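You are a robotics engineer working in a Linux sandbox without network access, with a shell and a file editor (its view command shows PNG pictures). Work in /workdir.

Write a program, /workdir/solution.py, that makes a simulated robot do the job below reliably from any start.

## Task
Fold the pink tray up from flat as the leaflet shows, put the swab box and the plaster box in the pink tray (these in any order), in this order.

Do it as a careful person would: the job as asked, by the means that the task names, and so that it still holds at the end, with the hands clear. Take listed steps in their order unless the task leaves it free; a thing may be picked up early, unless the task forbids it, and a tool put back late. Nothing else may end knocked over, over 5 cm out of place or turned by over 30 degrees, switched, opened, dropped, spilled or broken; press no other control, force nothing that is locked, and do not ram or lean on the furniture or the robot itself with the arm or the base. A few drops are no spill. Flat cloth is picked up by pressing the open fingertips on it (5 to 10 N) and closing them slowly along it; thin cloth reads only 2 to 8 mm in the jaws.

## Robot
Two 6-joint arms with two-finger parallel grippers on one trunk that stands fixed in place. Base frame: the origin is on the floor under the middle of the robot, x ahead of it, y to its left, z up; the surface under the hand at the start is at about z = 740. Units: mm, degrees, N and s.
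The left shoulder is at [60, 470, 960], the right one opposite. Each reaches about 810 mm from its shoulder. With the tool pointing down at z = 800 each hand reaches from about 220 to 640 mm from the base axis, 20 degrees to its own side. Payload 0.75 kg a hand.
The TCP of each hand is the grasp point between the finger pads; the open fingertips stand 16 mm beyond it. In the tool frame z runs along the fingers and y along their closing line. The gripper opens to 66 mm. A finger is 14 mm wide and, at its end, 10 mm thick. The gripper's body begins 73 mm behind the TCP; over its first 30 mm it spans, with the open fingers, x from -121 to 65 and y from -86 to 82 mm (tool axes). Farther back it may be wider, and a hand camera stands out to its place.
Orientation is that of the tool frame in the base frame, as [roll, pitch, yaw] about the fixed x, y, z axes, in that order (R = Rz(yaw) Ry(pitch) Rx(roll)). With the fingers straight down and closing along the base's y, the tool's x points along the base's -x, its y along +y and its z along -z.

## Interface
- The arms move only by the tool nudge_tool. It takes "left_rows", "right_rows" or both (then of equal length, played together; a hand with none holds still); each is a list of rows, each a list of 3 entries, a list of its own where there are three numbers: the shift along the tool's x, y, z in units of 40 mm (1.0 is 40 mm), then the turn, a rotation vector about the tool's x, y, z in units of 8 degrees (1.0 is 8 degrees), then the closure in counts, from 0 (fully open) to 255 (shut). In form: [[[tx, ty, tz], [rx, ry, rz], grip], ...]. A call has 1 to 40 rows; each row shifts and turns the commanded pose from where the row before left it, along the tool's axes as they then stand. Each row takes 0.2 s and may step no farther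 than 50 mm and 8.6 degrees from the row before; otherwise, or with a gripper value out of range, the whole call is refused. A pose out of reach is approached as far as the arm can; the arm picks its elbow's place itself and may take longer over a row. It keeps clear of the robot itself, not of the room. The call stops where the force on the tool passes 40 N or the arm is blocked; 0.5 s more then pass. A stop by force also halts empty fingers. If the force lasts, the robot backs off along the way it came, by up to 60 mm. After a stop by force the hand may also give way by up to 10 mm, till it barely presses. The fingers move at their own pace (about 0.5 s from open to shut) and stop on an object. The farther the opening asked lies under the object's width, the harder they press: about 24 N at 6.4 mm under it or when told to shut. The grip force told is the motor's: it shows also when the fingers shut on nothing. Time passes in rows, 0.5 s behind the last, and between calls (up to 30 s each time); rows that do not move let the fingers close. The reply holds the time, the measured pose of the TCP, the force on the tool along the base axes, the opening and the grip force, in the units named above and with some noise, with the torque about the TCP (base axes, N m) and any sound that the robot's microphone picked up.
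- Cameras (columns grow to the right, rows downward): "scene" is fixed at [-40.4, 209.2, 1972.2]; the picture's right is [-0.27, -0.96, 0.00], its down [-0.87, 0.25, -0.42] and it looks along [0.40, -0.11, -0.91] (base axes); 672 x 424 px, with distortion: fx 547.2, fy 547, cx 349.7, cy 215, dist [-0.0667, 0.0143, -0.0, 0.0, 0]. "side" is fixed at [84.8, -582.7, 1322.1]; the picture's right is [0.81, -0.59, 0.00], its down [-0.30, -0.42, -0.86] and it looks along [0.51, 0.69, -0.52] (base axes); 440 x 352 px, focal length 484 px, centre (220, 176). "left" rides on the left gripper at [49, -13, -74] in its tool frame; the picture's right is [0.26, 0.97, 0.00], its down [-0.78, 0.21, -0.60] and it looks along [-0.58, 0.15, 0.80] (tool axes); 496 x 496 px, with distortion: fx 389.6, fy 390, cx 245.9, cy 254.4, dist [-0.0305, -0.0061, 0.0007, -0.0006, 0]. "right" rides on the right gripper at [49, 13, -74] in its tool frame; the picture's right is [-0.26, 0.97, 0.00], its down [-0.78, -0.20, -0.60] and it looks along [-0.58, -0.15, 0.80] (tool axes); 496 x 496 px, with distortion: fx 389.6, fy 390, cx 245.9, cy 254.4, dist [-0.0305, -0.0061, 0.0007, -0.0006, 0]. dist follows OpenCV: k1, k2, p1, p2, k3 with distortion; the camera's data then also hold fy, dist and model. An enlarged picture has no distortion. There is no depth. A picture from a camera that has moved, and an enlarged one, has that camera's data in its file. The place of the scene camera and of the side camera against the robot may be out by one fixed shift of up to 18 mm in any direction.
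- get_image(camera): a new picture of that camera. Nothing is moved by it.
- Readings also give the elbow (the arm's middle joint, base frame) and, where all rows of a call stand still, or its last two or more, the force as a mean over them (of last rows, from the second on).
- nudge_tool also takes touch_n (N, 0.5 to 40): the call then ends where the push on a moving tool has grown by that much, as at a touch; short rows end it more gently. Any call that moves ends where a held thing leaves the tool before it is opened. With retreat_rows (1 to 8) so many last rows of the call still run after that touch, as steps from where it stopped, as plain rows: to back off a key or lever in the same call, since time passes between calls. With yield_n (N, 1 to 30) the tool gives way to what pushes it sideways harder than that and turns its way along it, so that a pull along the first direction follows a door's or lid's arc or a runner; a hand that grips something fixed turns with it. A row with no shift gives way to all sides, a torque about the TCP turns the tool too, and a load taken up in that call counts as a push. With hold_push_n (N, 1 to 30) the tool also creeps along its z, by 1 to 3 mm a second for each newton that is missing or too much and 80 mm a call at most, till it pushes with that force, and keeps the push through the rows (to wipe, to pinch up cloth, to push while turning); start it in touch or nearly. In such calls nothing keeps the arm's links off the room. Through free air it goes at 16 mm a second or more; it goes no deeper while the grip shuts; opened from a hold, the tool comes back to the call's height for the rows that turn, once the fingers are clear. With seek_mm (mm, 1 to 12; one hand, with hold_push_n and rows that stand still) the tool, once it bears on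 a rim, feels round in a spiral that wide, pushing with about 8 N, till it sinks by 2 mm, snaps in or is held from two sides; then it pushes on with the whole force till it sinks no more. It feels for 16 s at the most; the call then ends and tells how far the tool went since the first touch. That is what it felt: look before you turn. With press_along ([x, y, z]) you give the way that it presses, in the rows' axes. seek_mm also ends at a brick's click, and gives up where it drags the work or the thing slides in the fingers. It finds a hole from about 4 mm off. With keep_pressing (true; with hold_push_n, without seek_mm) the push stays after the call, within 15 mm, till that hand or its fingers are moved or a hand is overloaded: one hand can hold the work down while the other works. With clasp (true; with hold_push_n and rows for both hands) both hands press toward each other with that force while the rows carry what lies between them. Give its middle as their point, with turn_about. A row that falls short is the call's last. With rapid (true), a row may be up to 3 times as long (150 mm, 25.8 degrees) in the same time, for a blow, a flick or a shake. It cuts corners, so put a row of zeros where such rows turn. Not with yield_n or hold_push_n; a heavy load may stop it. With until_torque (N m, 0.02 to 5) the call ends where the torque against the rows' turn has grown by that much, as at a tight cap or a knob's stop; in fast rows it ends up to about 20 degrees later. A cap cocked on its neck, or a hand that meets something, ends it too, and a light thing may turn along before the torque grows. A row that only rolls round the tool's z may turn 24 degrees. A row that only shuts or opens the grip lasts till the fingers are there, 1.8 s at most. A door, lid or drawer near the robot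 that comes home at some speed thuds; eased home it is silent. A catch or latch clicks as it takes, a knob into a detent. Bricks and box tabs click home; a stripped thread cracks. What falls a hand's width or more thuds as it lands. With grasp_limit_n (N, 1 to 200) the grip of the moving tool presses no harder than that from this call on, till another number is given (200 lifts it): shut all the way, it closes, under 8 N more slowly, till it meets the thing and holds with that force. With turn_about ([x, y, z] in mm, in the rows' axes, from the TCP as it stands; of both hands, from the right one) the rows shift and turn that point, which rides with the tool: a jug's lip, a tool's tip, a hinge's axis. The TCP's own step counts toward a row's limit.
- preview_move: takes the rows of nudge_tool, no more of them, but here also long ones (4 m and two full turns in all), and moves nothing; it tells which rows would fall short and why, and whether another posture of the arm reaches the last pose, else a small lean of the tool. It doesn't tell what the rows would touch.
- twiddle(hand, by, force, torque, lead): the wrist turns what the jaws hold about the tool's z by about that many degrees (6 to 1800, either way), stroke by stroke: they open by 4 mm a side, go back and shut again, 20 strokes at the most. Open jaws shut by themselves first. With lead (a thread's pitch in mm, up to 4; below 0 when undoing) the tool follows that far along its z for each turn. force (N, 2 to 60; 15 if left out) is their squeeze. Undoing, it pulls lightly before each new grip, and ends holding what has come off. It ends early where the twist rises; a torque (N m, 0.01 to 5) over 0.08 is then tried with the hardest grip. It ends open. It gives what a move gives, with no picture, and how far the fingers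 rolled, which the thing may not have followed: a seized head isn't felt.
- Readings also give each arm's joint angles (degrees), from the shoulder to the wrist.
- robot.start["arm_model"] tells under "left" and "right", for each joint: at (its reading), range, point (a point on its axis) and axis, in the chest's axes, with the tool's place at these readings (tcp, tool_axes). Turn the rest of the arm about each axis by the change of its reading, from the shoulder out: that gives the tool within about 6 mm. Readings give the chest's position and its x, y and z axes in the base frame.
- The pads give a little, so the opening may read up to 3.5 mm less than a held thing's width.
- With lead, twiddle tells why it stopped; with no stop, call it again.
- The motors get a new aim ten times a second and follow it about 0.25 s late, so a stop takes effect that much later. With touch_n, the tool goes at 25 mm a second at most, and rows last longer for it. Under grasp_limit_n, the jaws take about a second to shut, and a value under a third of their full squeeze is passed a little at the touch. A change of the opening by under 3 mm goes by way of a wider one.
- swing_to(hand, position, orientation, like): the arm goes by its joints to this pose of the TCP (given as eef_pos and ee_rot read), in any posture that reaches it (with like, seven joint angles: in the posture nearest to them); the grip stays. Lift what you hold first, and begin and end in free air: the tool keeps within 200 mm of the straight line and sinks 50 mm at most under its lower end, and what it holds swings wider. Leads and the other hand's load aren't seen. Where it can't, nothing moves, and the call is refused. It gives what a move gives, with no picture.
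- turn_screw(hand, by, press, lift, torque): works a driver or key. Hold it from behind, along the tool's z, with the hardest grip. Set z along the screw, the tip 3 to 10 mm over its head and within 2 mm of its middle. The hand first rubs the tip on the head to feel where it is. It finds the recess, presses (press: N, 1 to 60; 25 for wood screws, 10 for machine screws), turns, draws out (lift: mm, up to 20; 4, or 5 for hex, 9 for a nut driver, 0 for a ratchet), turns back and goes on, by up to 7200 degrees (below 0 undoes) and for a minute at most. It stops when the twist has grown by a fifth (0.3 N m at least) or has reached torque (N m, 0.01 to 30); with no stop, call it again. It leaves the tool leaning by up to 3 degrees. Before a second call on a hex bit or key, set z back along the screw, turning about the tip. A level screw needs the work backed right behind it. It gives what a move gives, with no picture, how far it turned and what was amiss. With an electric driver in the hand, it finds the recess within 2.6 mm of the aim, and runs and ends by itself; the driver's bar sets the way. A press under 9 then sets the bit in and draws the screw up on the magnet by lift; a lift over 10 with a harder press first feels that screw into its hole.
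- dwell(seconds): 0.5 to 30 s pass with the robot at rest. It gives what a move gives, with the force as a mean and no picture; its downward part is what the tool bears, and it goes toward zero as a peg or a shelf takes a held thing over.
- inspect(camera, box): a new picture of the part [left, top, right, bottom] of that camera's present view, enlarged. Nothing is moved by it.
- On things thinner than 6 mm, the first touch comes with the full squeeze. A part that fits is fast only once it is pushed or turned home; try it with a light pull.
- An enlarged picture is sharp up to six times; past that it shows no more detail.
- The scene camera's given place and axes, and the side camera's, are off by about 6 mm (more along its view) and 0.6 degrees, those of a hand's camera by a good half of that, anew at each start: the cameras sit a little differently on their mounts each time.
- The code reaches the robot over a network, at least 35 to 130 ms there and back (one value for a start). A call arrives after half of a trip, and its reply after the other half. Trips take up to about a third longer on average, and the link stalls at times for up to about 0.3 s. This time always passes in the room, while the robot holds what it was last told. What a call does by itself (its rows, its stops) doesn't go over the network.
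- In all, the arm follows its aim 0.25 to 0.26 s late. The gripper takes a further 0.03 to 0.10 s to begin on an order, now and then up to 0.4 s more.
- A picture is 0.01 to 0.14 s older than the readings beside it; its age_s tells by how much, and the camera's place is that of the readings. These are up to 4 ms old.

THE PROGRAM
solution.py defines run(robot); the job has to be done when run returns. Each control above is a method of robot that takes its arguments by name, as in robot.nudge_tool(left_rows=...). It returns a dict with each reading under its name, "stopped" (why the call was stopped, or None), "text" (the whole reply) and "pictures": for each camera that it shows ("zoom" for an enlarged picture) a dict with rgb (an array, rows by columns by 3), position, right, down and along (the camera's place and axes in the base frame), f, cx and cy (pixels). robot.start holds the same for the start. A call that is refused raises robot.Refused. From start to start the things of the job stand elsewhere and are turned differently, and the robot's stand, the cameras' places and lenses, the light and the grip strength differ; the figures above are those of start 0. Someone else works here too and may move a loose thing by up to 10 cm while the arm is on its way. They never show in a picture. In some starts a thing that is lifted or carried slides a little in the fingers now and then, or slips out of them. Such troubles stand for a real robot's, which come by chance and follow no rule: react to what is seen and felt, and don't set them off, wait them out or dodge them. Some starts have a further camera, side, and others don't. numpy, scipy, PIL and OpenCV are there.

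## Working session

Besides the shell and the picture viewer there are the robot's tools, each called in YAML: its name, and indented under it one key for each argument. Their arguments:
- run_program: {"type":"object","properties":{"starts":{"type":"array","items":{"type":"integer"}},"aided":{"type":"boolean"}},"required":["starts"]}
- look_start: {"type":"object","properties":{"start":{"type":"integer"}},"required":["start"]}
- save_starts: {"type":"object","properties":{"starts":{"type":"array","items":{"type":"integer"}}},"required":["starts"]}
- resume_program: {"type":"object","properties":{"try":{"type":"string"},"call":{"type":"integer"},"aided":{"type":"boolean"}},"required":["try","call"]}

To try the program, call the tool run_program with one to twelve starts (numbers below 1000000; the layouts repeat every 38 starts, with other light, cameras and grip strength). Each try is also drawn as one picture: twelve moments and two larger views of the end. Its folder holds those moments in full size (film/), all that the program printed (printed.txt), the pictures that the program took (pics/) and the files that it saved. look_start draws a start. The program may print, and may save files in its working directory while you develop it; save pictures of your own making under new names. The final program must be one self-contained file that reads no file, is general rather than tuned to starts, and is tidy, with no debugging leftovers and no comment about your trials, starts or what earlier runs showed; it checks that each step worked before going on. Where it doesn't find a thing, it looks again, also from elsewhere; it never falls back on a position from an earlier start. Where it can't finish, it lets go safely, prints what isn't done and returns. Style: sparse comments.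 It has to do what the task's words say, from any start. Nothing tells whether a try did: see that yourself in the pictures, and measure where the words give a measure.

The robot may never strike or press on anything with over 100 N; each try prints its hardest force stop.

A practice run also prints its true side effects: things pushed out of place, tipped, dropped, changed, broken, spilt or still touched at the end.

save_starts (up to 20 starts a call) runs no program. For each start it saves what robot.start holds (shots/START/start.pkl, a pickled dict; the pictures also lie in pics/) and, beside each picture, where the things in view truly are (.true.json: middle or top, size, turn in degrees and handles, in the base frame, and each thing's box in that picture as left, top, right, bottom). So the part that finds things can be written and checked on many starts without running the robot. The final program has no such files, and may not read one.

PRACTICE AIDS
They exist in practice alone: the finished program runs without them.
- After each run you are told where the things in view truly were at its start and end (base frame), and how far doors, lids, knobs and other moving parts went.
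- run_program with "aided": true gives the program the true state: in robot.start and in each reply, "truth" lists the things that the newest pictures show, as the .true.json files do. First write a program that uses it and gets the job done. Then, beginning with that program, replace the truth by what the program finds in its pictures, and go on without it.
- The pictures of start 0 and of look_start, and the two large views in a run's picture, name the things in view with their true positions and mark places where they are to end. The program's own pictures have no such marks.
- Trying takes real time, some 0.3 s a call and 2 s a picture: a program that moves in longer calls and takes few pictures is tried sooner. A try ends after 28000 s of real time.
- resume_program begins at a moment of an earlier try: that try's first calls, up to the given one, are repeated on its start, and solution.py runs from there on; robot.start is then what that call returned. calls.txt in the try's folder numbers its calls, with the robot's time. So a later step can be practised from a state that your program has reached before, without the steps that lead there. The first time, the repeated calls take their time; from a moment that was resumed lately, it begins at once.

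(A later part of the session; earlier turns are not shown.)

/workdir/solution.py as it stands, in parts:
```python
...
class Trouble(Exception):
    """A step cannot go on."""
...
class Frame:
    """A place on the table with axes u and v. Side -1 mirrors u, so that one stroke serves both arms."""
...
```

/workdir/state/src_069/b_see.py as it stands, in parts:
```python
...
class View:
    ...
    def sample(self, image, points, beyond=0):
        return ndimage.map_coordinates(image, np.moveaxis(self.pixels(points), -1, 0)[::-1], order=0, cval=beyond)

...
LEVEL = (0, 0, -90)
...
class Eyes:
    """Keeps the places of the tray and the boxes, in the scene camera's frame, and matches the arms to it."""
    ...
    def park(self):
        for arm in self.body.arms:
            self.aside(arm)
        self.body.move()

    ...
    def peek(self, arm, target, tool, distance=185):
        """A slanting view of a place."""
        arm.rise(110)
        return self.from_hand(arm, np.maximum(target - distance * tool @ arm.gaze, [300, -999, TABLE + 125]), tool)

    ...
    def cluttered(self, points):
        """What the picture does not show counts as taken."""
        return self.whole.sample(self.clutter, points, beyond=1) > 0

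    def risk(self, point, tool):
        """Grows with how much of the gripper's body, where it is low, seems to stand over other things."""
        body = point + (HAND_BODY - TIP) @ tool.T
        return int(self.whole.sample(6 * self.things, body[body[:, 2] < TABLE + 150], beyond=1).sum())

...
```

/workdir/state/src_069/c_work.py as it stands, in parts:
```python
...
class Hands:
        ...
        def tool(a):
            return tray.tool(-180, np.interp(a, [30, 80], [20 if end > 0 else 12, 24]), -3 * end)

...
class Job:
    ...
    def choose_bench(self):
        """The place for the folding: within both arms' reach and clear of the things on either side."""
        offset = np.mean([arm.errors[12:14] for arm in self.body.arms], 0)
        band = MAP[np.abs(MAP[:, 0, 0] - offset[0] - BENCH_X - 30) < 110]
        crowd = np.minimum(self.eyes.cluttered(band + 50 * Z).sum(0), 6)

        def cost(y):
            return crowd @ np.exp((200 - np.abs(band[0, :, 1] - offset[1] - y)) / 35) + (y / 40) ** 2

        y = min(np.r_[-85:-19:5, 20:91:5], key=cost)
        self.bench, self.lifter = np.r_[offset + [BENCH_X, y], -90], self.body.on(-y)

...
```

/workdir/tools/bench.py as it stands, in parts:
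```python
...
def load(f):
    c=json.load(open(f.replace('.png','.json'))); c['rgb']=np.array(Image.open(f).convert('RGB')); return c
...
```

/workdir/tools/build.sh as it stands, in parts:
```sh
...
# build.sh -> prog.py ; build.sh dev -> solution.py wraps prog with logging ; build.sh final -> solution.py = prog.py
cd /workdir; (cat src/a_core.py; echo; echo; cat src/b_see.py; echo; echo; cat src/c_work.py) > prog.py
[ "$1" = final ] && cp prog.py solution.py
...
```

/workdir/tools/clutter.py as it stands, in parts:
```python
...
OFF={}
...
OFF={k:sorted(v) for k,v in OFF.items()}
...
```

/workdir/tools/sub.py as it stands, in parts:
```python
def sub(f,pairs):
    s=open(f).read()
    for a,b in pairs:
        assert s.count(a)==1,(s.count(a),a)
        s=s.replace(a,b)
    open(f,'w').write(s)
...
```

```bash
cd /workdir; python3 tools/brief.py 069 | cut -c1-700; python3 tools/clutter.py | sed -n '/^left/,$p'; grep -E "lift_edge|roll_flap|from_hand" runs/069_start90/calls.log | tail -22 | cut -c1-120
```

```text
## 39: bench [395 7 -90] left  {slide_box: the swab box is not where it was} slide_box(swab R 1 FAILED)@23 drag() drag() lift_wall(L -1 12 FW^18) lift_wall(L -1 10 FW^64) fold_wall(L -1) lift_wall(L 1 4 BW^63) fold_wall(L 1) ears straighten(L) lift_flap(L 9 LOW^29 LWT^34 LIW^13) <244 click, click> roll_flap(L LOW^91 LWT^104 LIW^108)@228 lift_flap(R 9 ROW^23 RWT^36 RIW^14) <279 click, click> roll_flap(R ROW^90 RWT^102 RIW^108)@263 pack(swab R -1 35 38) slide_box(plaster R 0) pack(plaster R 1 20 -41) {The tray is folded and holds both boxes.} {END calls 358 t990 real 1787 cpu 172 clicks 4}
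## 70: bench [369 32 -90] left  drag() slide_box(swab L 1) drag() lift_wall(L -1 12 FW^25) fold_wall(L -1) lift_wall(L 1 4 BW^71) fold_wall(L 1) ears straighten(L) lift_flap(L 9 LOW^30 LWT^32 LIW^13) <253 stopped in row 4 (left hand): the held t> <258 click, click> roll_flap(L LOW^91 LWT^104 LIW^108)@240 lift_flap(R 9 ROW^22 RWT^39 RIW^14) <292 click, click> roll_flap(R ROW^90 RWT^103 RIW^108)@276 pack(plaster R 1 5 38) pack(swab L 1 35 -37) {The tray is folded and holds both boxes.} {END calls 342 t916 real 1590 cpu 91 clicks 4}
## 90: bench [390 14 -90] left  slide_box(swab R 0) drag() lift_wall(L -1 12) lift_wall(L -1 10 FW^66) fold_wall(L -1) <137 FORCE r> lift_wall(L 1 4) lift_wall(L 1 6 BW^26) fold_wall(L 1) ears straighten(L) lift_flap(L 9 LOW^29 LWT^34 LIW^14) <245 stopped in row 2 (left hand): the held t> <254 click, click> roll_flap(L LOW^91 LWT^104 LIW^108)@232 lift_flap(R 9 ROW^22 RWT^39 RIW^14) <293 click, click> roll_flap(R ROW^90 RWT^104 RIW^108)@273 pack(plaster R -1 0 38) slide_box(swab R 0) pack(swab L -1 25 -36) {The tray is folded and holds both boxes.} {END calls 376 t1028 real 1887 cpu 165 clicks 4}
## 362: bench [376 52 -90] left  slide_box(plaster R 1) drag() slide_box(swab L 1) lift_wall(L -1 12 FW^64) fold_wall(L -1) lift_wall(L 1 4 BW^68) fold_wall(L 1) ears straighten(L) lift_flap(L 9) lift_flap(L 7 LOW^27 LWT^36 LIW^13) <262 stopped in row 4 (left hand): the held t> <270 click, click> roll_flap(L LOW^91 LWT^105 LIW^109)@249 lift_flap(R 9 ROW^22 RWT^41 RIW^14) <305 click, click> roll_flap(R ROW^90 RWT^102 RIW^109)@289 pack(plaster R 1 15 38) pack(swab L 1 30 -35) {The tray is folded and holds both boxes.} {END calls 355 t986 real 1717 cpu 101 clicks 4}
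## 374: bench [366 16 -90] left  drag() slide_box(swab L 1) drag() lift_wall(L -1 12 FW^65) fold_wall(L -1) lift_wall(L 1 4 BW^71) fold_wall(L 1) ears straighten(L) lift_flap(L 9 LOW^27 LWT^34 LIW^14) <254 stopped in row 4 (left hand): the held t> <262 click, click> roll_flap(L LOW^91 LWT^104 LIW^108)@241 lift_flap(R 9 ROW^23 RWT^37 RIW^14) <297 click, click> roll_flap(R ROW^90 RWT^104 RIW^109)@281 pack(plaster R -1 0 38) pack(swab L 1 20 -36) {The tray is folded and holds both boxes.} {END calls 347 t941 real 1623 cpu 89 clicks 4}
## 375: bench [379 77 -90] left  slide_box(plaster R 1) drag() lift_wall(L -1 12 FW^19) lift_wall(L -1 10 FW^71) fold_wall(L -1) lift_wall(L 1 4 BW^69) fold_wall(L 1) ears straighten(L) lift_flap(L 9 LOW^29 LWT^33 LIW^14) <246 click, click> roll_flap(L LOW^91 LWT^105 LIW^108)@226 lift_flap(R 9 RWT^15) lift_flap(R 7 ROW^21 RWT^43 RIW^12) <290 stopped in row 6 (right hand): the held > <298 click, click> roll_flap(R ROW^90 RWT^104 RIW^106)@276 {pack: something is in the way below the hand} pack(swab L 1 0 -38 FAILED)@310 pack(swab L -1 0 -38) pack(plaster R 1 10 35) {The tray is folded and holds both boxes.} {END calls 359 t987 real 1710 cpu 88 clicks 4}
## 376: bench [376 19 -90] left  drag() drag() lift_wall(L -1 12 BW^60) fold_wall(L -1) lift_wall(L 1 4 FW^66) fold_wall(L 1) ears straighten(L) lift_flap(L 9 ROW^29 RWT^32 RIW^14) <224 click, click> roll_flap(L ROW^91 RWT^105 RIW^108)@208 lift_flap(R 9) lift_flap(R 7 LOW^18 LWT^47 LIW^14) <270 click, click> roll_flap(R LOW^90 LWT^104 LIW^108)@254 pack(swab L 1 0 -38) slide_box(plaster L 0) pack(plaster R -1 35 35) {The tray is folded and holds both boxes.} {END calls 340 t954 real 1585 cpu 87 clicks 4}
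## 377: bench [392 34 -90] left  slide_box(plaster R 0) drag() lift_wall(L -1 12 FW^63) fold_wall(L -1) lift_wall(L 1 4 BW^65) fold_wall(L 1) ears straighten(L) lift_flap(L 9 LOW^25 LWT^36 LIW^14) slide_box(swab L 0) <236 click, click> roll_flap(L LOW^91 LWT^105 LIW^108)@220 lift_flap(R 9 ROW^20 RWT^41 RIW^14) <268 stopped in row 4 (right hand): the held > <272 click, click> roll_flap(R ROW^90 RWT^104 RIW^109)@255 pack(swab L -1 0 -38) pack(plaster R 1 10 34) {The tray is folded and holds both boxes.} {END calls 322 t888 real 1499 cpu 83 clicks 4}
## 385: bench [381 -36 -90] right  drag() lift_wall(R -1 12 FW^24) fold_wall(R -1) lift_wall(R 1 4 BW^68) fold_wall(R 1) ears straighten(R) lift_flap(R 9) lift_flap(R 7 ROW^24 RWT^36 RIW^14) <222 click, click> roll_flap(R ROW^91 RWT^104 RIW^107)@206 lift_flap(L 9 LOW^24 LWT^37 LIW^14) <257 click, click> roll_flap(L LOW^91 LWT^104 LIW^108)@241 pack(plaster R -1 25 38) slide_box(swab L 0) pack(swab L 1 20 -39) {The tray is folded and holds both boxes.} {END calls 328 t930 real 1574 cpu 94 clicks 4}
## 389: bench [398 -89 -90] right  slide_box(plaster R 1) drag() lift_wall(R -1 12 FW^65) fold_wall(R -1) <132 FORCE l> lift_wall(R 1 4) lift_wall(R 1 6 BW^19) fold_wall(R 1) ears straighten(R) lift_flap(R 9) lift_flap(R 7 ROW^26 RWT^34 RIW^14) <254 stopped in row 4 (right hand): the held > <262 click, click> roll_flap(R ROW^90 RWT^102 RIW^107)@241 lift_flap(L 9 LOW^24 LWT^37 LIW^14) <297 click, click> roll_flap(L LOW^90 LWT^104 LIW^108)@281 pack(plaster R 1 0 38) pack(swab L 1 25 -36) {The tray is folded and holds both boxes.} {END calls 347 t969 real 1627 cpu 83 clicks 4}
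## 391: bench [371 99 -90] left  slide_box(swab L 0) drag() lift_wall(L -1 12) lift_wall(L -1 10 FW^63) fold_wall(L -1) lift_wall(L 1 4 BW^73) fold_wall(L 1) ears straighten(L) lift_flap(L 9 LOW^26 LWT^38 LIW^14) <244 stopped in row 4 (left hand): the held t> <250 click, click> roll_flap(L LOW^91 LWT^103 LIW^107)@230 slide_box(plaster R 0) lift_flap(R 9 ROW^22 RWT^41 RIW^14) <301 stopped in row 8 (right hand): the held > <305 click, click> roll_flap(R ROW^90 RWT^104 RIW^108)@288 pack(swab L 1 0 -38) slide_box(plaster R 0) pack(plaster L 1 35 37) {The tray is folded and holds both boxes.} {END calls 383 t1064 real 1842 cpu 161 clicks 4}
## 402: bench [392 18 -90] left  drag() drag() lift_wall(L -1 12 FW^11) lift_wall(L -1 10 FW^73) fold_wall(L -1) lift_wall(L 1 4 BW^66) fold_wall(L 1) ears straighten(L) lift_flap(L 9 LOW^28 LWT^33 LIW^14) <240 click, click> roll_flap(L LOW^91 LWT^105 LIW^109)@224 slide_box(swab L 0) lift_flap(R 9 ROW^19 RWT^42 RIW^14) <292 click, click> roll_flap(R ROW^90 RWT^104 RIW^108)@276 pack(swab L 1 0 -38) pack(plaster R -1 0 38) {The tray is folded and holds both boxes.} {END calls 342 t953 real 1645 cpu 79 clicks 4}
left
069_start90 (0, 0) 14 [(217, 7, -3, -1)] [(30, 75, 5, -3)]
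069_start39 (0, 0) 7 [(216, 6, -2, -1)] [(38, 72, 11, -1)]
063_start157 (50, -50) -16 [(208, 8, -3, -1)] [(43, 122, 5, -3)]
069_start389 (0, -100) -89 [(198, 9, -1, -2)] [(50, 95, 7, -2)]
068_start370 (50, -50) -21 [(194, 10, 0, -2)] [(54, 129, 3, -4)]
062_start28 (50, -50) -32 [(192, 11, -1, -2)] [(55, 132, 4, -3)]
066_start309 (50, -50) -39 [(184, 9, -3, -2)] [(63, 119, 3, -3)]
066_start313 (0, -100) -95 [(184, 8, -1, -4)] [(65, 79, 13, 3)]
067_start358 (50, -50) -51 [(185, 8, -1, -2)] [(66, 110, 4, -3)]
063_start16 (50, -50) -15 [(187, 4, -2, -1)] [(67, 117, 6, -3)]
069_start385 (50, -50) -36 [(172, 8, -2, -2)] [(78, 120, 9, -2)]
069_start402 (50, 50) 18 [(172, 3, -3, -3)] [(78, 122, 4, -3)]
225 lift_edge:923 l[-202 1 1] e[-0 -1 0] F[12 4 -3] w0 r[-11 1 6] e[-0 1 2] F[-5 1 -19] w0 | [403 39 -94] [89 88 90 88 9
226 lift_edge:931 l[-160 -0 73] e[-0 -1 1] F[4 4 0] w0 | [403 38 -94] [89 88 90 88 91 89 29 34 14 0 0 0]
228 from_hand:636 l[-166 107 146] e[2 0 -2] F[2 5 0] w66 r[434 -89 170] e[-0 -0 0] F[1 -4 0] w0 | [401 36 -94] [89 88 90
234 roll_flap:1049 l[-213 -3 83] e[-3 -2 -0] F[3 4 -1] w0 | [405 41 -94] [88 88 90 88 91 89 8 11 -1 0 0 0]
235 roll_flap:1052 l[-198 -2 5] e[-6 -1 -3] F[6 4 -3] w0 | [405 41 -94] [88 88 90 88 91 89 -0 20 5 0 0 0]
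236 roll_flap:1058 l[-178 1 61] e[-4 -1 -2] F[4 3 -1] w66 | [405 40 -94] [88 88 90 88 91 89 34 51 13 0 0 0]
258 from_hand:636 l[-167 107 146] e[1 0 -3] F[2 3 1] w66 r[434 -90 170] e[1 -2 1] F[1 -3 0] w0 | [403 34 -94] [88 88 90 
264 lift_edge:913 r[214 0 79] e[4 -2 -2] F[-3 3 -0] w0 | [405 32 -94] [88 88 90 88 90 89 89 89 91 0 0 0]
265 lift_edge:917 r[207 3 2] e[0 1 3] F[-12 9 -14] w0 | [405 32 -94] [88 88 90 88 90 89 89 89 91 0 0 0]
266 lift_edge:923 l[11 1 5] e[-0 1 1] F[1 1 -14] w0 r[200 1 2] e[-1 -1 0] F[-13 2 -5] w0 | [405 32 -94] [88 88 90 88 90 
267 lift_edge:931 r[160 -0 68] e[3 -2 -5] F[-6 4 -1] w0 | [404 32 -94] [88 88 90 88 90 89 89 89 91 22 39 14]
269 from_hand:636 l[-361 -149 173] e[1 0 3] F[-1 -4 1] w0 r[171 104 146] e[3 -2 -3] F[-3 5 0] w66 | [403 34 -95] [88 88 
275 roll_flap:1049 r[212 -0 82] e[3 0 -2] F[-3 3 0] w0 | [404 33 -94] [88 88 90 88 90 89 89 89 91 6 16 -1]
276 roll_flap:1052 r[194 -2 7] e[3 -1 -3] F[-5 3 -1] w0 | [404 33 -94] [88 88 90 88 90 89 89 89 91 5 16 -0]
277 roll_flap:1058 r[179 4 60] e[5 2 -4] F[-6 3 -0] w66 | [404 33 -94] [88 88 90 88 90 89 89 89 91 24 59 11]
297 from_hand:636 l[-362 -150 172] e[1 -1 3] F[-2 -4 1] w0 r[169 105 147] e[0 -2 -1] F[-3 3 0] w66 | [402 34 -94] [88 88
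306 from_hand:636 r[197 163 92] e[0 -0 -4] F[2 -2 -1] w66 | [402 34 -94] [88 88 90 90 90 90 89 89 91 89 88 92] [574 -72 
321 from_hand:636 l[-122 -80 233] e[-4 1 -0] F[4 3 1] w66 | [402 33 -94] [88 88 90 90 90 90 89 89 91 89 89 91] [574 -72 
325 from_hand:636 r[104 165 89] e[-1 -2 -2] F[2 -2 -1] w66 | [402 33 -95] [88 88 90 90 90 90 89 89 91 89 89 91] [574 -72
354 from_hand:636 l[-120 -81 228] e[-2 1 -4] F[4 2 1] w66 | [402 33 -94] [88 88 90 90 90 90 89 89 91 89 89 91] [525 6 75
358 from_hand:636 l[21 111 87] e[-2 4 -5] F[6 5 -0] w66 | [402 33 -95] [88 88 90 90 90 90 89 89 91 89 89 91] [525 6 758 
373 from_hand:636 l[-121 -82 238] e[-4 -1 5] F[2 2 1] w66 | [402 33 -95] [88 88 90 90 90 90 89 89 91 89 89 91] [408 68 7
```

```bash
cd /workdir && python3 - <<'E'
import sys; sys.path.insert(0,'tools')
from sub import sub
sub('src/b_see.py',[
("""    def risk(self, point, tool):""",
"""    def crowd(self, points):
        \"\"\"Which points are cluttered; beyond the scene picture the hands' cameras tell.\"\"\"
        taken, shown = self.cluttered(points), self.whole.sample(np.ones_like(self.clutter), points) > 0
        for v, arm in itertools.product((370, 450), self.body.arms):
            if (~shown & (np.abs(points[..., 1] + 200 * arm.side) < 200)).any():
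                level = Frame(LEVEL, arm.side)
                view = self.peek(arm, level(380, v, 0), level.tool(-180), 280)
                taken &= shown | view.sample(view.strange & (view.like['tray'] <= 0), points, beyond=1)
        self.park()
        return taken

    def risk(self, point, tool):"""),
])
sub('src/c_work.py',[("self.eyes.cluttered(band + 50 * Z).sum(0)","self.eyes.crowd(band + 50 * Z).sum(0)")])
E
tools/build.sh dev && cat >> solution.py <<'E'
_crowd=Eyes.crowd
def crowd(self,points):
    t=_crowd(self,points); c=np.minimum(t.sum(0),9); s=np.minimum(self.cluttered(points).sum(0),9)
    for a in (s,c): print(''.join('|' if y==0 else '.' if x==0 else str(x) for x,y in zip(a,points[0,:,1]))[10:-10])
    return t
Eyes.crowd=crowd
def stop(self): raise Trouble('test')
Job.bring_to_bench=stop
E
python3 - <<'E'
import numpy as np
from scipy import ndimage
a=np.eye(4)>0
print(ndimage.map_coordinates(a,[[0,1,9],[0,0,9]],order=0,cval=1))
E
python3 - <<'E'
import json,numpy as np,sys,glob
sys.path.insert(0,'/workdir/tools')
from clutter import OFF
from PIL import Image
out=[]
for f in sorted(glob.glob('/workdir/shots/*/pics/000_scene.json')+glob.glob('/workdir/runs/06[6-9]*/pics/000_scene.json')):
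    s=int(f.split('/')[-3].split('start')[-1]); c=json.load(open(f))
    A=np.array([c[k] for k in('right','down','along')]).T
    ys=np.arange(-700,700); W,H=Image.open(f.replace('json','png')).size; ok=True
    for x in 302,522:
        P=np.c_[np.full(len(ys),x),ys,np.full(len(ys),790)]
        q=(P-c['position'])@A; u=q[:,0]/q[:,2]*c['f']+c['cx']; v=q[:,1]/q[:,2]*c['f']+c['cy']
        ok=ok&(u>0)&(u<W)&(v>0)&(v<H)
    out.append((s,int(ys[ok].min()),int(ys[ok].max()),OFF[s%38][0][1]))
print([o for o in sorted(set(out)) if o[1]>-400 or o[2]<400],len(out))
E
```

```text
[ True False  True]
[(1, -311, 699, 0), (4, -398, 699, 100), (11, -331, 699, 200), (14, -359, 443, 0), (16, -700, 323, -50), (18, -332, 699, 100), (20, -289, 699, 100), (22, -311, 699, 50), (23, -368, 696, 200), (29, -239, 699, 100), (31, -280, 699, 150), (33, -237, 610, 200), (39, -277, 468, 0), (43, -700, 299, -50), (50, -268, 699, 100), (52, -386, 699, 0), (54, -700, 349, -50), (60, -419, 373, 50), (65, -504, 383, 100), (69, -335, 681, 150), (70, -273, 699, 100), (71, -372, 699, 200), (77, -374, 699, 0), (81, -597, 300, -50), (83, -700, 390, 0), (84, -338, 699, 0), (86, -399, 699, 150), (90, -236, 569, 0), (95, -276, 699, 100), (96, -228, 699, 100), (97, -700, 377, 0), (309, -700, 293, -50), (313, -700, 379, -100), (315, -211, 699, 200), (326, -700, 310, 50), (340, -265, 656, 150), (341, -209, 699, 200), (356, -328, 678, 0), (359, -700, 349, 150), (362, -246, 435, 100), (389, -700, 222, -100)] 146
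```

run_program:
  starts: [362,90,39,96,33,389,43,359]

```text
start 362: the program ran to its end; ended at 56 s after 28 calls; force stops 0; side effects: none; picture: runs/070_start362/film.png
truly, at the start (base frame, mm): pink tray middle [408.0, 102.0, 741.0], turned -80.0 degrees; swab box middle [543.0, 122.0, 759.0], turned 175.0 degrees; pink tray inside top [412.0, 102.0, 742.0], turned -80.0 degrees; plaster box middle [526.0, -83.0, 759.0], turned 62.0 degrees; pink tray right front ear middle [346.0, -26.0, 741.0], turned to -0.0 degrees (shut 90.0, open 0.0); pink tray right inner wall middle [436.0, -62.0, 741.0], turned to -0.0 degrees (shut 90.0, open 0.0); pink tray right wall top middle [432.0, -37.0, 741.0], turned to -0.0 degrees (shut 90.0, open 0.0); pink tray right outer wall middle [427.0, -11.0, 741.0], turned to -0.0 degrees (shut 90.0, open 0.0); pink tray front wall middle [324.0, 87.0, 741.0], turned to -0.0 degrees (shut 90.0, open 0.0); pink tray right back ear middle [509.0, 3.0, 741.0], turned to 0.0 degrees (shut 90.0, open 0.0); black travel pack middle [427.0, -320.0, 776.0], turned 94.0 degrees; pink tray left front ear middle [306.0, 201.0, 741.0], turned to -0.0 degrees (shut 90.0, open 0.0); pink tray left outer wall middle [388.0, 214.0, 741.0], turned to 0.0 degrees (shut 90.0, open 0.0); pink tray left wall top middle [384.0, 240.0, 741.0], turned to -0.0 degrees (shut 90.0, open 0.0); pink tray left inner wall middle [379.0, 265.0, 741.0], turned to -0.0 degrees (shut 90.0, open 0.0); pink tray back wall middle [491.0, 116.0, 741.0], turned to -0.0 degrees (shut 90.0, open 0.0)
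truly, at the end (base frame, mm): pink tray middle [408.0, 102.0, 741.0], turned -80.0 degrees; swab box middle [543.0, 122.0, 759.0], turned 175.0 degrees; pink tray inside top [412.0, 102.0, 742.0], turned -80.0 degrees; plaster box middle [526.0, -83.0, 759.0], turned 62.0 degrees; yellow lane ticket middle [287.0, -402.0, 766.0], turned -90.0 degrees; figure two tile middle [286.0, 453.0, 776.0], turned -90.0 degrees; black lane ticket middle [287.0, -477.0, 766.0], turned -90.0 degrees; figure seven tile middle [286.0, 520.0, 776.0], turned -90.0 degrees; yellow travel pack middle [422.0, -435.0, 776.0], turned -85.0 degrees; black travel pack middle [427.0, -320.0, 776.0], turned 94.0 degrees; sale burst middle [479.0, 425.0, 812.0], turned -90.0 degrees; pink tray left inner wall middle [379.0, 265.0, 741.0], turned to -0.0 degrees (shut 90.0, open 0.0); pink tray left wall top middle [384.0, 240.0, 741.0], turned to -0.0 degrees (shut 90.0, open 0.0); pink tray left front ear middle [306.0, 201.0, 741.0], turned to -0.0 degrees (shut 90.0, open 0.0); blue travel pack middle [527.0, -435.0, 776.0], turned -94.0 degrees; pink tray left outer wall middle [388.0, 214.0, 741.0], turned to 0.0 degrees (shut 90.0, open 0.0)
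truly, parts that move: pink tray right front ear turns from 90 (shut) to 0 (open) degrees: -0 at the start, -0 to -0 on the way, -0 at the end; pink tray right inner wall turns from 90 (shut) to 0 (open) degrees: -0 at the start, -0 to -0 on the way, -0 at the end; pink tray right wall top turns from 90 (shut) to 0 (open) degrees: -0 at the start, -0 to -0 on the way, -0 at the end; pink tray right outer wall turns from 90 (shut) to 0 (open) degrees: -0 at the start, -0 to -0 on the way, -0 at the end; pink tray front wall turns from 90 (shut) to 0 (open) degrees: -0 at the start, -0 to -0 on the way, -0 at the end; pink tray right back ear turns from 90 (shut) to 0 (open) degrees: 0 at the start, 0 to 0 on the way, 0 at the end; pink tray left front ear turns from 90 (shut) to 0 (open) degrees: -0 at the start, -0 to -0 on the way, -0 at the end; pink tray left outer wall turns from 90 (shut) to 0 (open) degrees: 0 at the start, 0 to 0 on the way, 0 at the end

start 90: the program ran to its end; ended at 53 s after 28 calls; force stops 0; side effects: none; picture: runs/070_start90/film.png
truly, at the start (base frame, mm): pink tray middle [383.0, 65.0, 741.0], turned -102.0 degrees; swab box middle [555.0, -41.0, 758.0], turned -81.0 degrees; pink tray inside top [387.0, 64.0, 742.0], turned -102.0 degrees; plaster box middle [546.0, -174.0, 758.0], turned 124.0 degrees; pink tray front wall middle [301.0, 83.0, 741.0], turned to 0.0 degrees (shut 90.0, open 0.0); pink tray left front ear middle [327.0, 195.0, 741.0], turned to 0.0 degrees (shut 90.0, open 0.0); pink tray left outer wall middle [408.0, 177.0, 741.0], turned to 0.0 degrees (shut 90.0, open 0.0); pink tray left wall top middle [413.0, 202.0, 741.0], turned to 0.0 degrees (shut 90.0, open 0.0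); pink tray left inner wall middle [419.0, 227.0, 741.0], turned to 0.0 degrees (shut 90.0, open 0.0); sale burst middle [480.0, 325.0, 812.0], turned -90.0 degrees; pink tray right inner wall middle [348.0, -97.0, 741.0], turned to 0.0 degrees (shut 90.0, open 0.0); pink tray left back ear middle [489.0, 160.0, 741.0], turned to 0.0 degrees (shut 90.0, open 0.0); pink tray back wall middle [466.0, 47.0, 741.0], turned to -0.0 degrees (shut 90.0, open 0.0); pink tray right wall top middle [353.0, -72.0, 741.0], turned to 0.0 degrees (shut 90.0, open 0.0); pink tray right front ear middle [277.0, -29.0, 741.0], turned to 0.0 degrees (shut 90.0, open 0.0); pink tray right outer wall middle [359.0, -47.0, 741.0], turned to 0.0 degrees (shut 90.0, open 0.0)
truly, at the end (base frame, mm): pink tray middle [383.0, 65.0, 741.0], turned -102.0 degrees; swab box middle [555.0, -41.0, 758.0], turned -81.0 degrees; pink tray inside top [387.0, 64.0, 742.0], turned -102.0 degrees; plaster box middle [546.0, -174.0, 758.0], turned 124.0 degrees; figure seven tile middle [287.0, 419.0, 776.0], turned -90.0 degrees; figure two tile middle [287.0, 352.0, 776.0], turned -90.0 degrees; figure zero tile middle [287.0, 487.0, 776.0], turned -90.0 degrees; yellow lane ticket middle [287.0, -502.0, 766.0], turned -90.0 degrees; black travel pack middle [427.0, -420.0, 776.0], turned 94.0 degrees; sale burst middle [480.0, 325.0, 812.0], turned -90.0 degrees; figure rail middle [392.0, 520.0, 759.0], turned -88.0 degrees; black lane ticket middle [287.0, -577.0, 766.0], turned -90.0 degrees; yellow travel pack middle [422.0, -535.0, 776.0], turned -85.0 degrees; pink tray left front ear middle [327.0, 195.0, 741.0], turned to 0.0 degrees (shut 90.0, open 0.0); white travel pack middle [532.0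, -420.0, 776.0], turned -87.0 degrees; pink tray left inner wall middle [419.0, 227.0, 741.0], turned to 0.0 degrees (shut 90.0, open 0.0)
truly, parts that move: pink tray front wall turns from 90 (shut) to 0 (open) degrees: 0 at the start, 0 to 0 on the way, 0 at the end; pink tray left front ear turns from 90 (shut) to 0 (open) degrees: 0 at the start, 0 to 0 on the way, 0 at the end; pink tray left outer wall turns from 90 (shut) to 0 (open) degrees: 0 at the start, 0 to 0 on the way, 0 at the end; pink tray left wall top turns from 90 (shut) to 0 (open) degrees: 0 at the start, 0 to 0 on the way, 0 at the end; pink tray left inner wall turns from 90 (shut) to 0 (open) degrees: 0 at the start, 0 to 0 on the way, 0 at the end; pink tray right inner wall turns from 90 (shut) to 0 (open) degrees: 0 at the start, 0 to 0 on the way, 0 at the end; pink tray left back ear turns from 90 (shut) to 0 (open) degrees: 0 at the start, 0 to 0 on the way, 0 at the end; pink tray back wall turns from 90 (shut) to 0 (open) degrees: -0 at the start, -0 to -0 on the way, -0 at the end

start 39: the program ran to its end; ended at 53 s after 28 calls; force stops 0; side effects: none; picture: runs/070_start39/film.png
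truly, at the start (base frame, mm): pink tray middle [359.0, 70.0, 741.0], turned -70.0 degrees; swab box middle [532.0, 4.0, 758.0], turned -9.0 degrees; pink tray inside top [363.0, 71.0, 742.0], turned -70.0 degrees; plaster box middle [559.0, -166.0, 758.0], turned 4.0 degrees; pink tray right front ear middle [321.0, -67.0, 741.0], turned to 0.0 degrees (shut 90.0, open 0.0); pink tray right inner wall middle [416.0, -86.0, 741.0], turned to 0.0 degrees (shut 90.0, open 0.0); pink tray right wall top middle [407.0, -62.0, 741.0], turned to 0.0 degrees (shut 90.0, open 0.0); pink tray right outer wall middle [399.0, -38.0, 741.0], turned to 0.0 degrees (shut 90.0, open 0.0); pink tray front wall middle [280.0, 41.0, 741.0], turned to 0.0 degrees (shut 90.0, open 0.0); pink tray right back ear middle [477.0, -10.0, 741.0], turned to 0.0 degrees (shut 90.0, open 0.0); pink tray left front ear middle [242.0, 149.0, 741.0], turned to 0.0 degrees (shut 90.0, open 0.0); pink tray left outer wall middle [320.0, 177.0, 741.0], turned to 0.0 degrees (shut 90.0, open 0.0); pink tray left wall top middle [312.0, 202.0, 741.0], turned to 0.0 degrees (shut 90.0, open 0.0); pink tray left inner wall middle [303.0, 225.0, 741.0], turned to 0.0 degrees (shut 90.0, open 0.0); pink tray left back ear middle [398.0, 206.0, 741.0], turned to 0.0 degrees (shut 90.0, open 0.0); pink tray back wall middle [439.0, 99.0, 741.0], turned to -0.0 degrees (shut 90.0, open 0.0)
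truly, at the end (base frame, mm): pink tray middle [359.0, 70.0, 741.0], turned -70.0 degrees; swab box middle [532.0, 4.0, 758.0], turned -9.0 degrees; pink tray inside top [363.0, 71.0, 742.0], turned -70.0 degrees; plaster box middle [559.0, -166.0, 758.0], turned 4.0 degrees; figure seven tile middle [287.0, 419.0, 776.0], turned -90.0 degrees; figure two tile middle [287.0, 352.0, 776.0], turned -90.0 degrees; figure zero tile middle [287.0, 487.0, 776.0], turned -90.0 degrees; yellow lane ticket middle [287.0, -502.0, 766.0], turned -90.0 degrees; black travel pack middle [427.0, -420.0, 776.0], turned 94.0 degrees; sale burst middle [480.0, 325.0, 812.0], turned -90.0 degrees; figure rail middle [392.0, 520.0, 759.0], turned -88.0 degrees; yellow travel pack middle [422.0, -535.0, 776.0], turned -85.0 degrees; pink tray left inner wall middle [303.0, 225.0, 741.0], turned to 0.0 degrees (shut 90.0, open 0.0); pink tray left wall top middle [312.0, 202.0, 741.0], turned to 0.0 degrees (shut 90.0, open 0.0); pink tray left back ear middle [398.0, 206.0, 741.0], turned to 0.0 degrees (shut 90.0, open 0.0); pink tray left outer wall middle [320.0, 177.0, 741.0], turned to 0.0 degrees (shut 90.0, open 0.0)
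truly, parts that move: pink tray right front ear turns from 90 (shut) to 0 (open) degrees: 0 at the start, 0 to 0 on the way, 0 at the end; pink tray right inner wall turns from 90 (shut) to 0 (open) degrees: 0 at the start, 0 to 0 on the way, 0 at the end; pink tray right wall top turns from 90 (shut) to 0 (open) degrees: 0 at the start, 0 to 0 on the way, 0 at the end; pink tray right outer wall turns from 90 (shut) to 0 (open) degrees: 0 at the start, 0 to 0 on the way, 0 at the end; pink tray front wall turns from 90 (shut) to 0 (open) degrees: 0 at the start, 0 to 0 on the way, 0 at the end; pink tray right back ear turns from 90 (shut) to 0 (open) degrees: 0 at the start, 0 to 0 on the way, 0 at the end; pink tray left front ear turns from 90 (shut) to 0 (open) degrees: 0 at the start, 0 to 0 on the way, 0 at the end; pink tray left outer wall turns from 90 (shut) to 0 (open) degrees: 0 at the start, 0 to 0 on the way, 0 at the end

start 96: the program ran to its end; ended at 56 s after 28 calls; force stops 0; side effects: none; picture: runs/070_start96/film.png
truly, at the start (base frame, mm): pink tray middle [408.0, 102.0, 741.0], turned -80.0 degrees; swab box middle [543.0, 122.0, 759.0], turned 175.0 degrees; pink tray inside top [412.0, 102.0, 742.0], turned -80.0 degrees; plaster box middle [526.0, -83.0, 759.0], turned 62.0 degrees; pink tray left outer wall middle [388.0, 214.0, 741.0], turned to 0.0 degrees (shut 90.0, open 0.0); pink tray left wall top middle [384.0, 240.0, 741.0], turned to -0.0 degrees (shut 90.0, open 0.0); pink tray left front ear middle [306.0, 201.0, 741.0], turned to -0.0 degrees (shut 90.0, open 0.0); pink tray left inner wall middle [379.0, 265.0, 741.0], turned to -0.0 degrees (shut 90.0, open 0.0); pink tray left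 back ear middle [470.0, 229.0, 741.0], turned to 0.0 degrees (shut 90.0, open 0.0); pink tray front wall middle [324.0, 87.0, 741.0], turned to -0.0 degrees (shut 90.0, open 0.0); pink tray right front ear middle [346.0, -26.0, 741.0], turned to -0.0 degrees (shut 90.0, open 0.0); pink tray back wall middle [491.0, 116.0, 741.0], turned to -0.0 degrees (shut 90.0, open 0.0); sale burst middle [480.0, 425.0, 812.0], turned -90.0 degrees; pink tray right inner wall middle [436.0, -62.0, 741.0], turned to -0.0 degrees (shut 90.0, open 0.0); pink tray right wall top middle [432.0, -37.0, 741.0], turned to -0.0 degrees (shut 90.0, open 0.0); pink tray right outer wall middle [427.0, -11.0, 741.0], turned to -0.0 degrees (shut 90.0, open 0.0)
truly, at the end (base frame, mm): pink tray middle [408.0, 102.0, 741.0], turned -80.0 degrees; swab box middle [543.0, 122.0, 759.0], turned 175.0 degrees; pink tray inside top [412.0, 102.0, 742.0], turned -80.0 degrees; plaster box middle [526.0, -83.0, 759.0], turned 62.0 degrees; figure two tile middle [287.0, 452.0, 776.0], turned -90.0 degrees; yellow lane ticket middle [287.0, -402.0, 766.0], turned -90.0 degrees; black lane ticket middle [287.0, -478.0, 766.0], turned -90.0 degrees; yellow travel pack middle [422.0, -435.0, 776.0], turned -85.0 degrees; black travel pack middle [427.0, -320.0, 776.0], turned 94.0 degrees; sale burst middle [480.0, 425.0, 812.0], turned -90.0 degrees; figure zero tile middle [287.0, 587.0, 776.0], turned -90.0 degrees; pink tray left inner wall middle [379.0, 265.0, 741.0], turned to -0.0 degrees (shut 90.0, open 0.0); pink tray left wall top middle [384.0, 240.0, 741.0], turned to -0.0 degrees (shut 90.0, open 0.0); pink tray left front ear middle [306.0, 201.0, 741.0], turned to -0.0 degrees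 (shut 90.0, open 0.0); blue travel pack middle [527.0, -435.0, 776.0], turned -94.0 degrees; pink tray left outer wall middle [388.0, 214.0, 741.0], turned to 0.0 degrees (shut 90.0, open 0.0)
truly, parts that move: pink tray left outer wall turns from 90 (shut) to 0 (open) degrees: 0 at the start, 0 to 0 on the way, 0 at the end; pink tray left wall top turns from 90 (shut) to 0 (open) degrees: -0 at the start, -0 to -0 on the way, -0 at the end; pink tray left front ear turns from 90 (shut) to 0 (open) degrees: -0 at the start, -0 to -0 on the way, -0 at the end; pink tray left inner wall turns from 90 (shut) to 0 (open) degrees: -0 at the start, -0 to -0 on the way, -0 at the end; pink tray left back ear turns from 90 (shut) to 0 (open) degrees: 0 at the start, 0 to 0 on the way, 0 at the end; pink tray front wall turns from 90 (shut) to 0 (open) degrees: -0 at the start, -0 to -0 on the way, -0 at the end; pink tray right front ear turns from 90 (shut) to 0 (open) degrees: -0 at the start, -0 to -0 on the way, -0 at the end; pink tray back wall turns from 90 (shut) to 0 (open) degrees: -0 at the start, -0 to -0 on the way, -0 at the end

start 33: the program ran to its end; ended at 57 s after 28 calls; force stops 0; side effects: none; picture: runs/070_start33/film.png
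truly, at the start (base frame, mm): pink tray middle [403.0, 104.0, 741.0], turned -97.0 degrees; swab box middle [553.0, 305.0, 758.0], turned -5.0 degrees; pink tray inside top [407.0, 103.0, 742.0], turned -97.0 degrees; plaster box middle [484.0, -65.0, 759.0], turned -176.0 degrees; pink tray right inner wall middle [382.0, -60.0, 741.0], turned to 0.0 degrees (shut 90.0, open 0.0); pink tray right wall top middle [385.0, -35.0, 741.0], turned to 0.0 degrees (shut 90.0, open 0.0); pink tray right outer wall middle [389.0, -10.0, 741.0], turned to 0.0 degrees (shut 90.0, open 0.0); pink tray right front ear middle [306.0, 1.0, 741.0], turned to 0.0 degrees (shut 90.0, open 0.0); pink tray left front ear middle [336.0, 229.0, 741.0], turned to 0.0 degrees (shut 90.0, open 0.0); pink tray left inner wall middle [425.0, 268.0, 741.0], turned to -0.0 degrees (shut 90.0, open 0.0); pink tray left wall top middle [421.0, 243.0, 741.0], turned to -0.0 degrees (shut 90.0, open 0.0); black travel pack middle [427.0, -220.0, 776.0], turned 94.0 degrees; pink tray left outer wall middle [418.0, 218.0, 741.0], turned to 0.0 degrees (shut 90.0, open 0.0); pink tray right back ear middle [471.0, -21.0, 741.0], turned to -0.0 degrees (shut 90.0, open 0.0); pink tray left back ear middle [500.0, 207.0, 741.0], turned to 0.0 degrees (shut 90.0, open 0.0); pink tray front wall middle [319.0, 115.0, 741.0], turned to -0.0 degrees (shut 90.0, open 0.0)
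truly, at the end (base frame, mm): pink tray middle [403.0, 104.0, 741.0], turned -97.0 degrees; swab box middle [553.0, 305.0, 758.0], turned -5.0 degrees; pink tray inside top [407.0, 103.0, 742.0], turned -97.0 degrees; plaster box middle [484.0, -65.0, 759.0], turned -176.0 degrees; black lane ticket middle [287.0, -378.0, 766.0], turned -90.0 degrees; yellow lane ticket middle [287.0, -302.0, 766.0], turned -90.0 degrees; yellow travel pack middle [422.0, -335.0, 776.0], turned -85.0 degrees; sale burst middle [480.0, 525.0, 812.0], turned -90.0 degrees; pink tray left front ear middle [336.0, 229.0, 741.0], turned to 0.0 degrees (shut 90.0, open 0.0); figure seven tile middle [287.0, 619.0, 776.0], turned -90.0 degrees; black travel pack middle [427.0, -220.0, 776.0], turned 94.0 degrees; pink tray left inner wall middle [425.0, 268.0, 741.0], turned to -0.0 degrees (shut 90.0, open 0.0); pink tray left wall top middle [421.0, 243.0, 741.0], turned to -0.0 degrees (shut 90.0, open 0.0); blue travel pack middle [527.0, -335.0, 776.0], turned -94.0 degrees; pink tray left outer wall middle [418.0, 218.0, 741.0], turned to 0.0 degrees (shut 90.0, open 0.0); white travel pack middle [532.0, -220.0, 776.0], turned -87.0 degrees
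truly, parts that move: pink tray right inner wall turns from 90 (shut) to 0 (open) degrees: 0 at the start, 0 to 0 on the way, 0 at the end; pink tray right wall top turns from 90 (shut) to 0 (open) degrees: 0 at the start, 0 to 0 on the way, 0 at the end; pink tray right outer wall turns from 90 (shut) to 0 (open) degrees: 0 at the start, 0 to 0 on the way, 0 at the end; pink tray right front ear turns from 90 (shut) to 0 (open) degrees: 0 at the start, 0 to 0 on the way, 0 at the end; pink tray left front ear turns from 90 (shut) to 0 (open) degrees: 0 at the start, 0 to 0 on the way, 0 at the end; pink tray left inner wall turns from 90 (shut) to 0 (open) degrees: -0 at the start, -0 to -0 on the way, -0 at the end; pink tray left wall top turns from 90 (shut) to 0 (open) degrees: -0 at the start, -0 to -0 on the way, -0 at the end; pink tray left outer wall turns from 90 (shut) to 0 (open) degrees: 0 at the start, 0 to 0 on the way, 0 at the end

start 389: the program ran to its end; ended at 54 s after 28 calls; force stops 0; side effects: none; picture: runs/070_start389/film.png
truly, at the start (base frame, mm): pink tray middle [388.0, -63.0, 741.0], turned -84.0 degrees; swab box middle [555.0, 19.0, 758.0], turned -125.0 degrees; pink tray inside top [392.0, -63.0, 742.0], turned -84.0 degrees; plaster box middle [556.0, -103.0, 758.0], turned -127.0 degrees; sale burst middle [480.0, 225.0, 812.0], turned -90.0 degrees; pink tray left inner wall middle [370.0, 101.0, 741.0], turned to 0.0 degrees (shut 90.0, open 0.0); pink tray left wall top middle [373.0, 76.0, 741.0], turned to 0.0 degrees (shut 90.0, open 0.0); figure two tile middle [287.0, 252.0, 776.0], turned -90.0 degrees; pink tray left outer wall middle [375.0, 51.0, 741.0], turned to 0.0 degrees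 (shut 90.0, open 0.0); pink tray left front ear middle [293.0, 42.0, 741.0], turned to 0.0 degrees (shut 90.0, open 0.0); pink tray left back ear middle [458.0, 60.0, 741.0], turned to 0.0 degrees (shut 90.0, open 0.0); pink tray right front ear middle [317.0, -187.0, 741.0], turned to 0.0 degrees (shut 90.0, open 0.0); pink tray right outer wall middle [400.0, -177.0, 741.0], turned to 0.0 degrees (shut 90.0, open 0.0); pink tray front wall middle [303.0, -72.0, 741.0], turned to 0.0 degrees (shut 90.0, open 0.0); pink tray right wall top middle [403.0, -203.0, 741.0], turned to 0.0 degrees (shut 90.0, open 0.0); pink tray right inner wall middle [405.0, -228.0, 741.0], turned to 0.0 degrees (shut 90.0, open 0.0)
truly, at the end (base frame, mm): pink tray middle [388.0, -63.0, 741.0], turned -84.0 degrees; swab box middle [555.0, 19.0, 758.0], turned -125.0 degrees; pink tray inside top [392.0, -63.0, 742.0], turned -84.0 degrees; plaster box middle [556.0, -103.0, 758.0], turned -127.0 degrees; figure seven tile middle [287.0, 319.0, 776.0], turned -90.0 degrees; figure two tile middle [287.0, 252.0, 776.0], turned -90.0 degrees; figure rail middle [392.0, 420.0, 759.0], turned -88.0 degrees; black travel pack middle [427.0, -520.0, 776.0], turned 94.0 degrees; pink tray right inner wall middle [405.0, -228.0, 741.0], turned to 0.0 degrees (shut 90.0, open 0.0); pink tray right front ear middle [317.0, -187.0, 741.0], turned to 0.0 degrees (shut 90.0, open 0.0); sale burst middle [480.0, 225.0, 812.0], turned -90.0 degrees; pink tray right wall top middle [403.0, -203.0, 741.0], turned to 0.0 degrees (shut 90.0, open 0.0); sign foot middle [507.0, 420.0, 754.0], turned -90.0 degrees; yellow travel pack middle [422.0, -635.0, 776.0], turned -85.0 degrees; white travel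 pack middle [532.0, -520.0, 776.0], turned -87.0 degrees; pink tray right outer wall middle [400.0, -177.0, 741.0], turned to 0.0 degrees (shut 90.0, open 0.0)
truly, parts that move: pink tray left inner wall turns from 90 (shut) to 0 (open) degrees: 0 at the start, 0 to 0 on the way, 0 at the end; pink tray left wall top turns from 90 (shut) to 0 (open) degrees: 0 at the start, 0 to 0 on the way, 0 at the end; pink tray left outer wall turns from 90 (shut) to 0 (open) degrees: 0 at the start, 0 to 0 on the way, 0 at the end; pink tray left front ear turns from 90 (shut) to 0 (open) degrees: 0 at the start, 0 to 0 on the way, 0 at the end; pink tray left back ear turns from 90 (shut) to 0 (open) degrees: 0 at the start, 0 to 0 on the way, 0 at the end; pink tray right front ear turns from 90 (shut) to 0 (open) degrees: 0 at the start, 0 to 0 on the way, 0 at the end; pink tray right outer wall turns from 90 (shut) to 0 (open) degrees: 0 at the start, 0 to 0 on the way, 0 at the end; pink tray front wall turns from 90 (shut) to 0 (open) degrees: 0 at the start, 0 to 0 on the way, 0 at the end

start 43: the program ran to its end; ended at 54 s after 28 calls; force stops 0; side effects: none; picture: runs/070_start43/film.png
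truly, at the start (base frame, mm): pink tray middle [388.0, -109.0, 741.0], turned -85.0 degrees; swab box middle [585.0, 66.0, 758.0], turned -7.0 degrees; pink tray inside top [392.0, -109.0, 742.0], turned -85.0 degrees; plaster box middle [600.0, -97.0, 758.0], turned 158.0 degrees; pink tray right inner wall middle [403.0, -274.0, 741.0], turned to 0.0 degrees (shut 90.0, open 0.0); pink tray right wall top middle [401.0, -249.0, 741.0], turned to 0.0 degrees (shut 90.0, open 0.0); pink tray right outer wall middle [398.0, -223.0, 741.0], turned to 0.0 degrees (shut 90.0, open 0.0); pink tray right back ear middle [481.0, -216.0, 741.0], turned to 0.0 degrees (shut 90.0, open 0.0); black travel pack middle [477.0, -470.0, 776.0], turned 94.0 degrees; pink tray right front ear middle [316.0, -231.0, 741.0], turned to 0.0 degrees (shut 90.0, open 0.0); figure zero tile middle [337.0, 437.0, 776.0], turned -90.0 degrees; white travel pack middle [582.0, -470.0, 776.0], turned -87.0 degrees; figure rail middle [442.0, 470.0, 759.0], turned -88.0 degrees; pink tray back wall middle [472.0, -102.0, 741.0], turned to -0.0 degrees (shut 90.0, open 0.0); pink tray front wall middle [304.0, -117.0, 741.0], turned to 0.0 degrees (shut 90.0, open 0.0); yellow lane ticket middle [337.0, -552.0, 766.0], turned -90.0 degrees
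truly, at the end (base frame, mm): pink tray middle [388.0, -109.0, 741.0], turned -85.0 degrees; swab box middle [585.0, 66.0, 758.0], turned -7.0 degrees; pink tray inside top [392.0, -109.0, 742.0], turned -85.0 degrees; plaster box middle [600.0, -97.0, 758.0], turned 158.0 degrees; figure seven tile middle [337.0, 369.0, 776.0], turned -90.0 degrees; figure zero tile middle [337.0, 437.0, 776.0], turned -90.0 degrees; figure two tile middle [337.0, 302.0, 776.0], turned -90.0 degrees; yellow lane ticket middle [337.0, -552.0, 766.0], turned -90.0 degrees; figure rail middle [442.0, 470.0, 759.0], turned -88.0 degrees; black travel pack middle [477.0, -470.0, 776.0], turned 94.0 degrees; pink tray right front ear middle [316.0, -231.0, 741.0], turned to 0.0 degrees (shut 90.0, open 0.0); pink tray right inner wall middle [403.0, -274.0, 741.0], turned to 0.0 degrees (shut 90.0, open 0.0); pink tray right wall top middle [401.0, -249.0, 741.0], turned to 0.0 degrees (shut 90.0, open 0.0); sale burst middle [530.0, 275.0, 812.0], turned -90.0 degrees; black lane ticket middle [337.0, -628.0, 766.0], turned -90.0 degrees; pink tray right outer wall middle [398.0, -223.0, 741.0], turned to 0.0 degrees (shut 90.0, open 0.0)
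truly, parts that move: pink tray right inner wall turns from 90 (shut) to 0 (open) degrees: 0 at the start, 0 to 0 on the way, 0 at the end; pink tray right wall top turns from 90 (shut) to 0 (open) degrees: 0 at the start, 0 to 0 on the way, 0 at the end; pink tray right outer wall turns from 90 (shut) to 0 (open) degrees: 0 at the start, 0 to 0 on the way, 0 at the end; pink tray right back ear turns from 90 (shut) to 0 (open) degrees: 0 at the start, 0 to 0 on the way, 0 at the end; pink tray right front ear turns from 90 (shut) to 0 (open) degrees: 0 at the start, 0 to 0 on the way, 0 at the end; pink tray back wall turns from 90 (shut) to 0 (open) degrees: -0 at the start, -0 to -0 on the way, -0 at the end; pink tray front wall turns from 90 (shut) to 0 (open) degrees: 0 at the start, 0 to 0 on the way, 0 at the end; pink tray left inner wall turns from 90 (shut) to 0 (open) degrees: 0 at the start, 0 to 0 on the way, 0 at the end

start 359: the program ran to its end; ended at 57 s after 28 calls; force stops 0; side effects: none; picture: runs/070_start359/film.png
truly, at the start (base frame, mm): pink tray middle [338.0, 67.0, 741.0], turned -93.0 degrees; swab box middle [541.0, 120.0, 758.0], turned -21.0 degrees; pink tray inside top [342.0, 67.0, 742.0], turned -93.0 degrees; plaster box middle [519.0, -92.0, 758.0], turned -67.0 degrees; pink tray right inner wall middle [329.0, -99.0, 741.0], turned to 0.0 degrees (shut 90.0, open 0.0); pink tray right wall top middle [330.0, -73.0, 741.0], turned to 0.0 degrees (shut 90.0, open 0.0); pink tray right outer wall middle [331.0, -48.0, 741.0], turned to 0.0 degrees (shut 90.0, open 0.0); pink tray right back ear middle [414.0, -53.0, 741.0], turned to 0.0 degrees (shut 90.0, open 0.0); pink tray right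 front ear middle [248.0, -44.0, 741.0], turned to 0.0 degrees (shut 90.0, open 0.0); pink tray left outer wall middle [344.0, 181.0, 741.0], turned to 0.0 degrees (shut 90.0, open 0.0); black travel pack middle [427.0, -270.0, 776.0], turned 94.0 degrees; pink tray left wall top middle [345.0, 207.0, 741.0], turned to 0.0 degrees (shut 90.0, open 0.0); pink tray left front ear middle [261.0, 186.0, 741.0], turned to 0.0 degrees (shut 90.0, open 0.0); pink tray left inner wall middle [347.0, 232.0, 741.0], turned to 0.0 degrees (shut 90.0, open 0.0); pink tray front wall middle [253.0, 71.0, 741.0], turned to 0.0 degrees (shut 90.0, open 0.0); pink tray left back ear middle [427.0, 177.0, 741.0], turned to 0.0 degrees (shut 90.0, open 0.0)
truly, at the end (base frame, mm): pink tray middle [338.0, 67.0, 741.0], turned -93.0 degrees; swab box middle [541.0, 120.0, 758.0], turned -21.0 degrees; pink tray inside top [342.0, 67.0, 742.0], turned -93.0 degrees; plaster box middle [519.0, -92.0, 758.0], turned -67.0 degrees; black lane ticket middle [287.0, -428.0, 766.0], turned -90.0 degrees; yellow lane ticket middle [287.0, -353.0, 766.0], turned -90.0 degrees; figure two tile middle [287.0, 502.0, 776.0], turned -90.0 degrees; yellow travel pack middle [422.0, -385.0, 776.0], turned -85.0 degrees; figure seven tile middle [287.0, 569.0, 776.0], turned -90.0 degrees; sale burst middle [480.0, 475.0, 812.0], turned -90.0 degrees; black travel pack middle [427.0, -270.0, 776.0], turned 94.0 degrees; figure zero tile middle [287.0, 637.0, 776.0], turned -90.0 degrees; pink tray left inner wall middle [347.0, 232.0, 741.0], turned to 0.0 degrees (shut 90.0, open 0.0); blue travel pack middle [527.0, -385.0, 776.0], turned -94.0 degrees; pink tray left wall top middle [345.0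, 207.0, 741.0], turned to 0.0 degrees (shut 90.0, open 0.0); pink tray left front ear middle [261.0, 186.0, 741.0], turned to 0.0 degrees (shut 90.0, open 0.0)
truly, parts that move: pink tray right inner wall turns from 90 (shut) to 0 (open) degrees: 0 at the start, 0 to 0 on the way, 0 at the end; pink tray right wall top turns from 90 (shut) to 0 (open) degrees: 0 at the start, 0 to 0 on the way, 0 at the end; pink tray right outer wall turns from 90 (shut) to 0 (open) degrees: 0 at the start, 0 to 0 on the way, 0 at the end; pink tray right back ear turns from 90 (shut) to 0 (open) degrees: 0 at the start, 0 to 0 on the way, 0 at the end; pink tray right front ear turns from 90 (shut) to 0 (open) degrees: 0 at the start, 0 to 0 on the way, 0 at the end; pink tray left outer wall turns from 90 (shut) to 0 (open) degrees: 0 at the start, 0 to 0 on the way, 0 at the end; pink tray left wall top turns from 90 (shut) to 0 (open) degrees: 0 at the start, 0 to 0 on the way, 0 at the end; pink tray left front ear turns from 90 (shut) to 0 (open) degrees: 0 at the start, 0 to 0 on the way, 0 at the end
```

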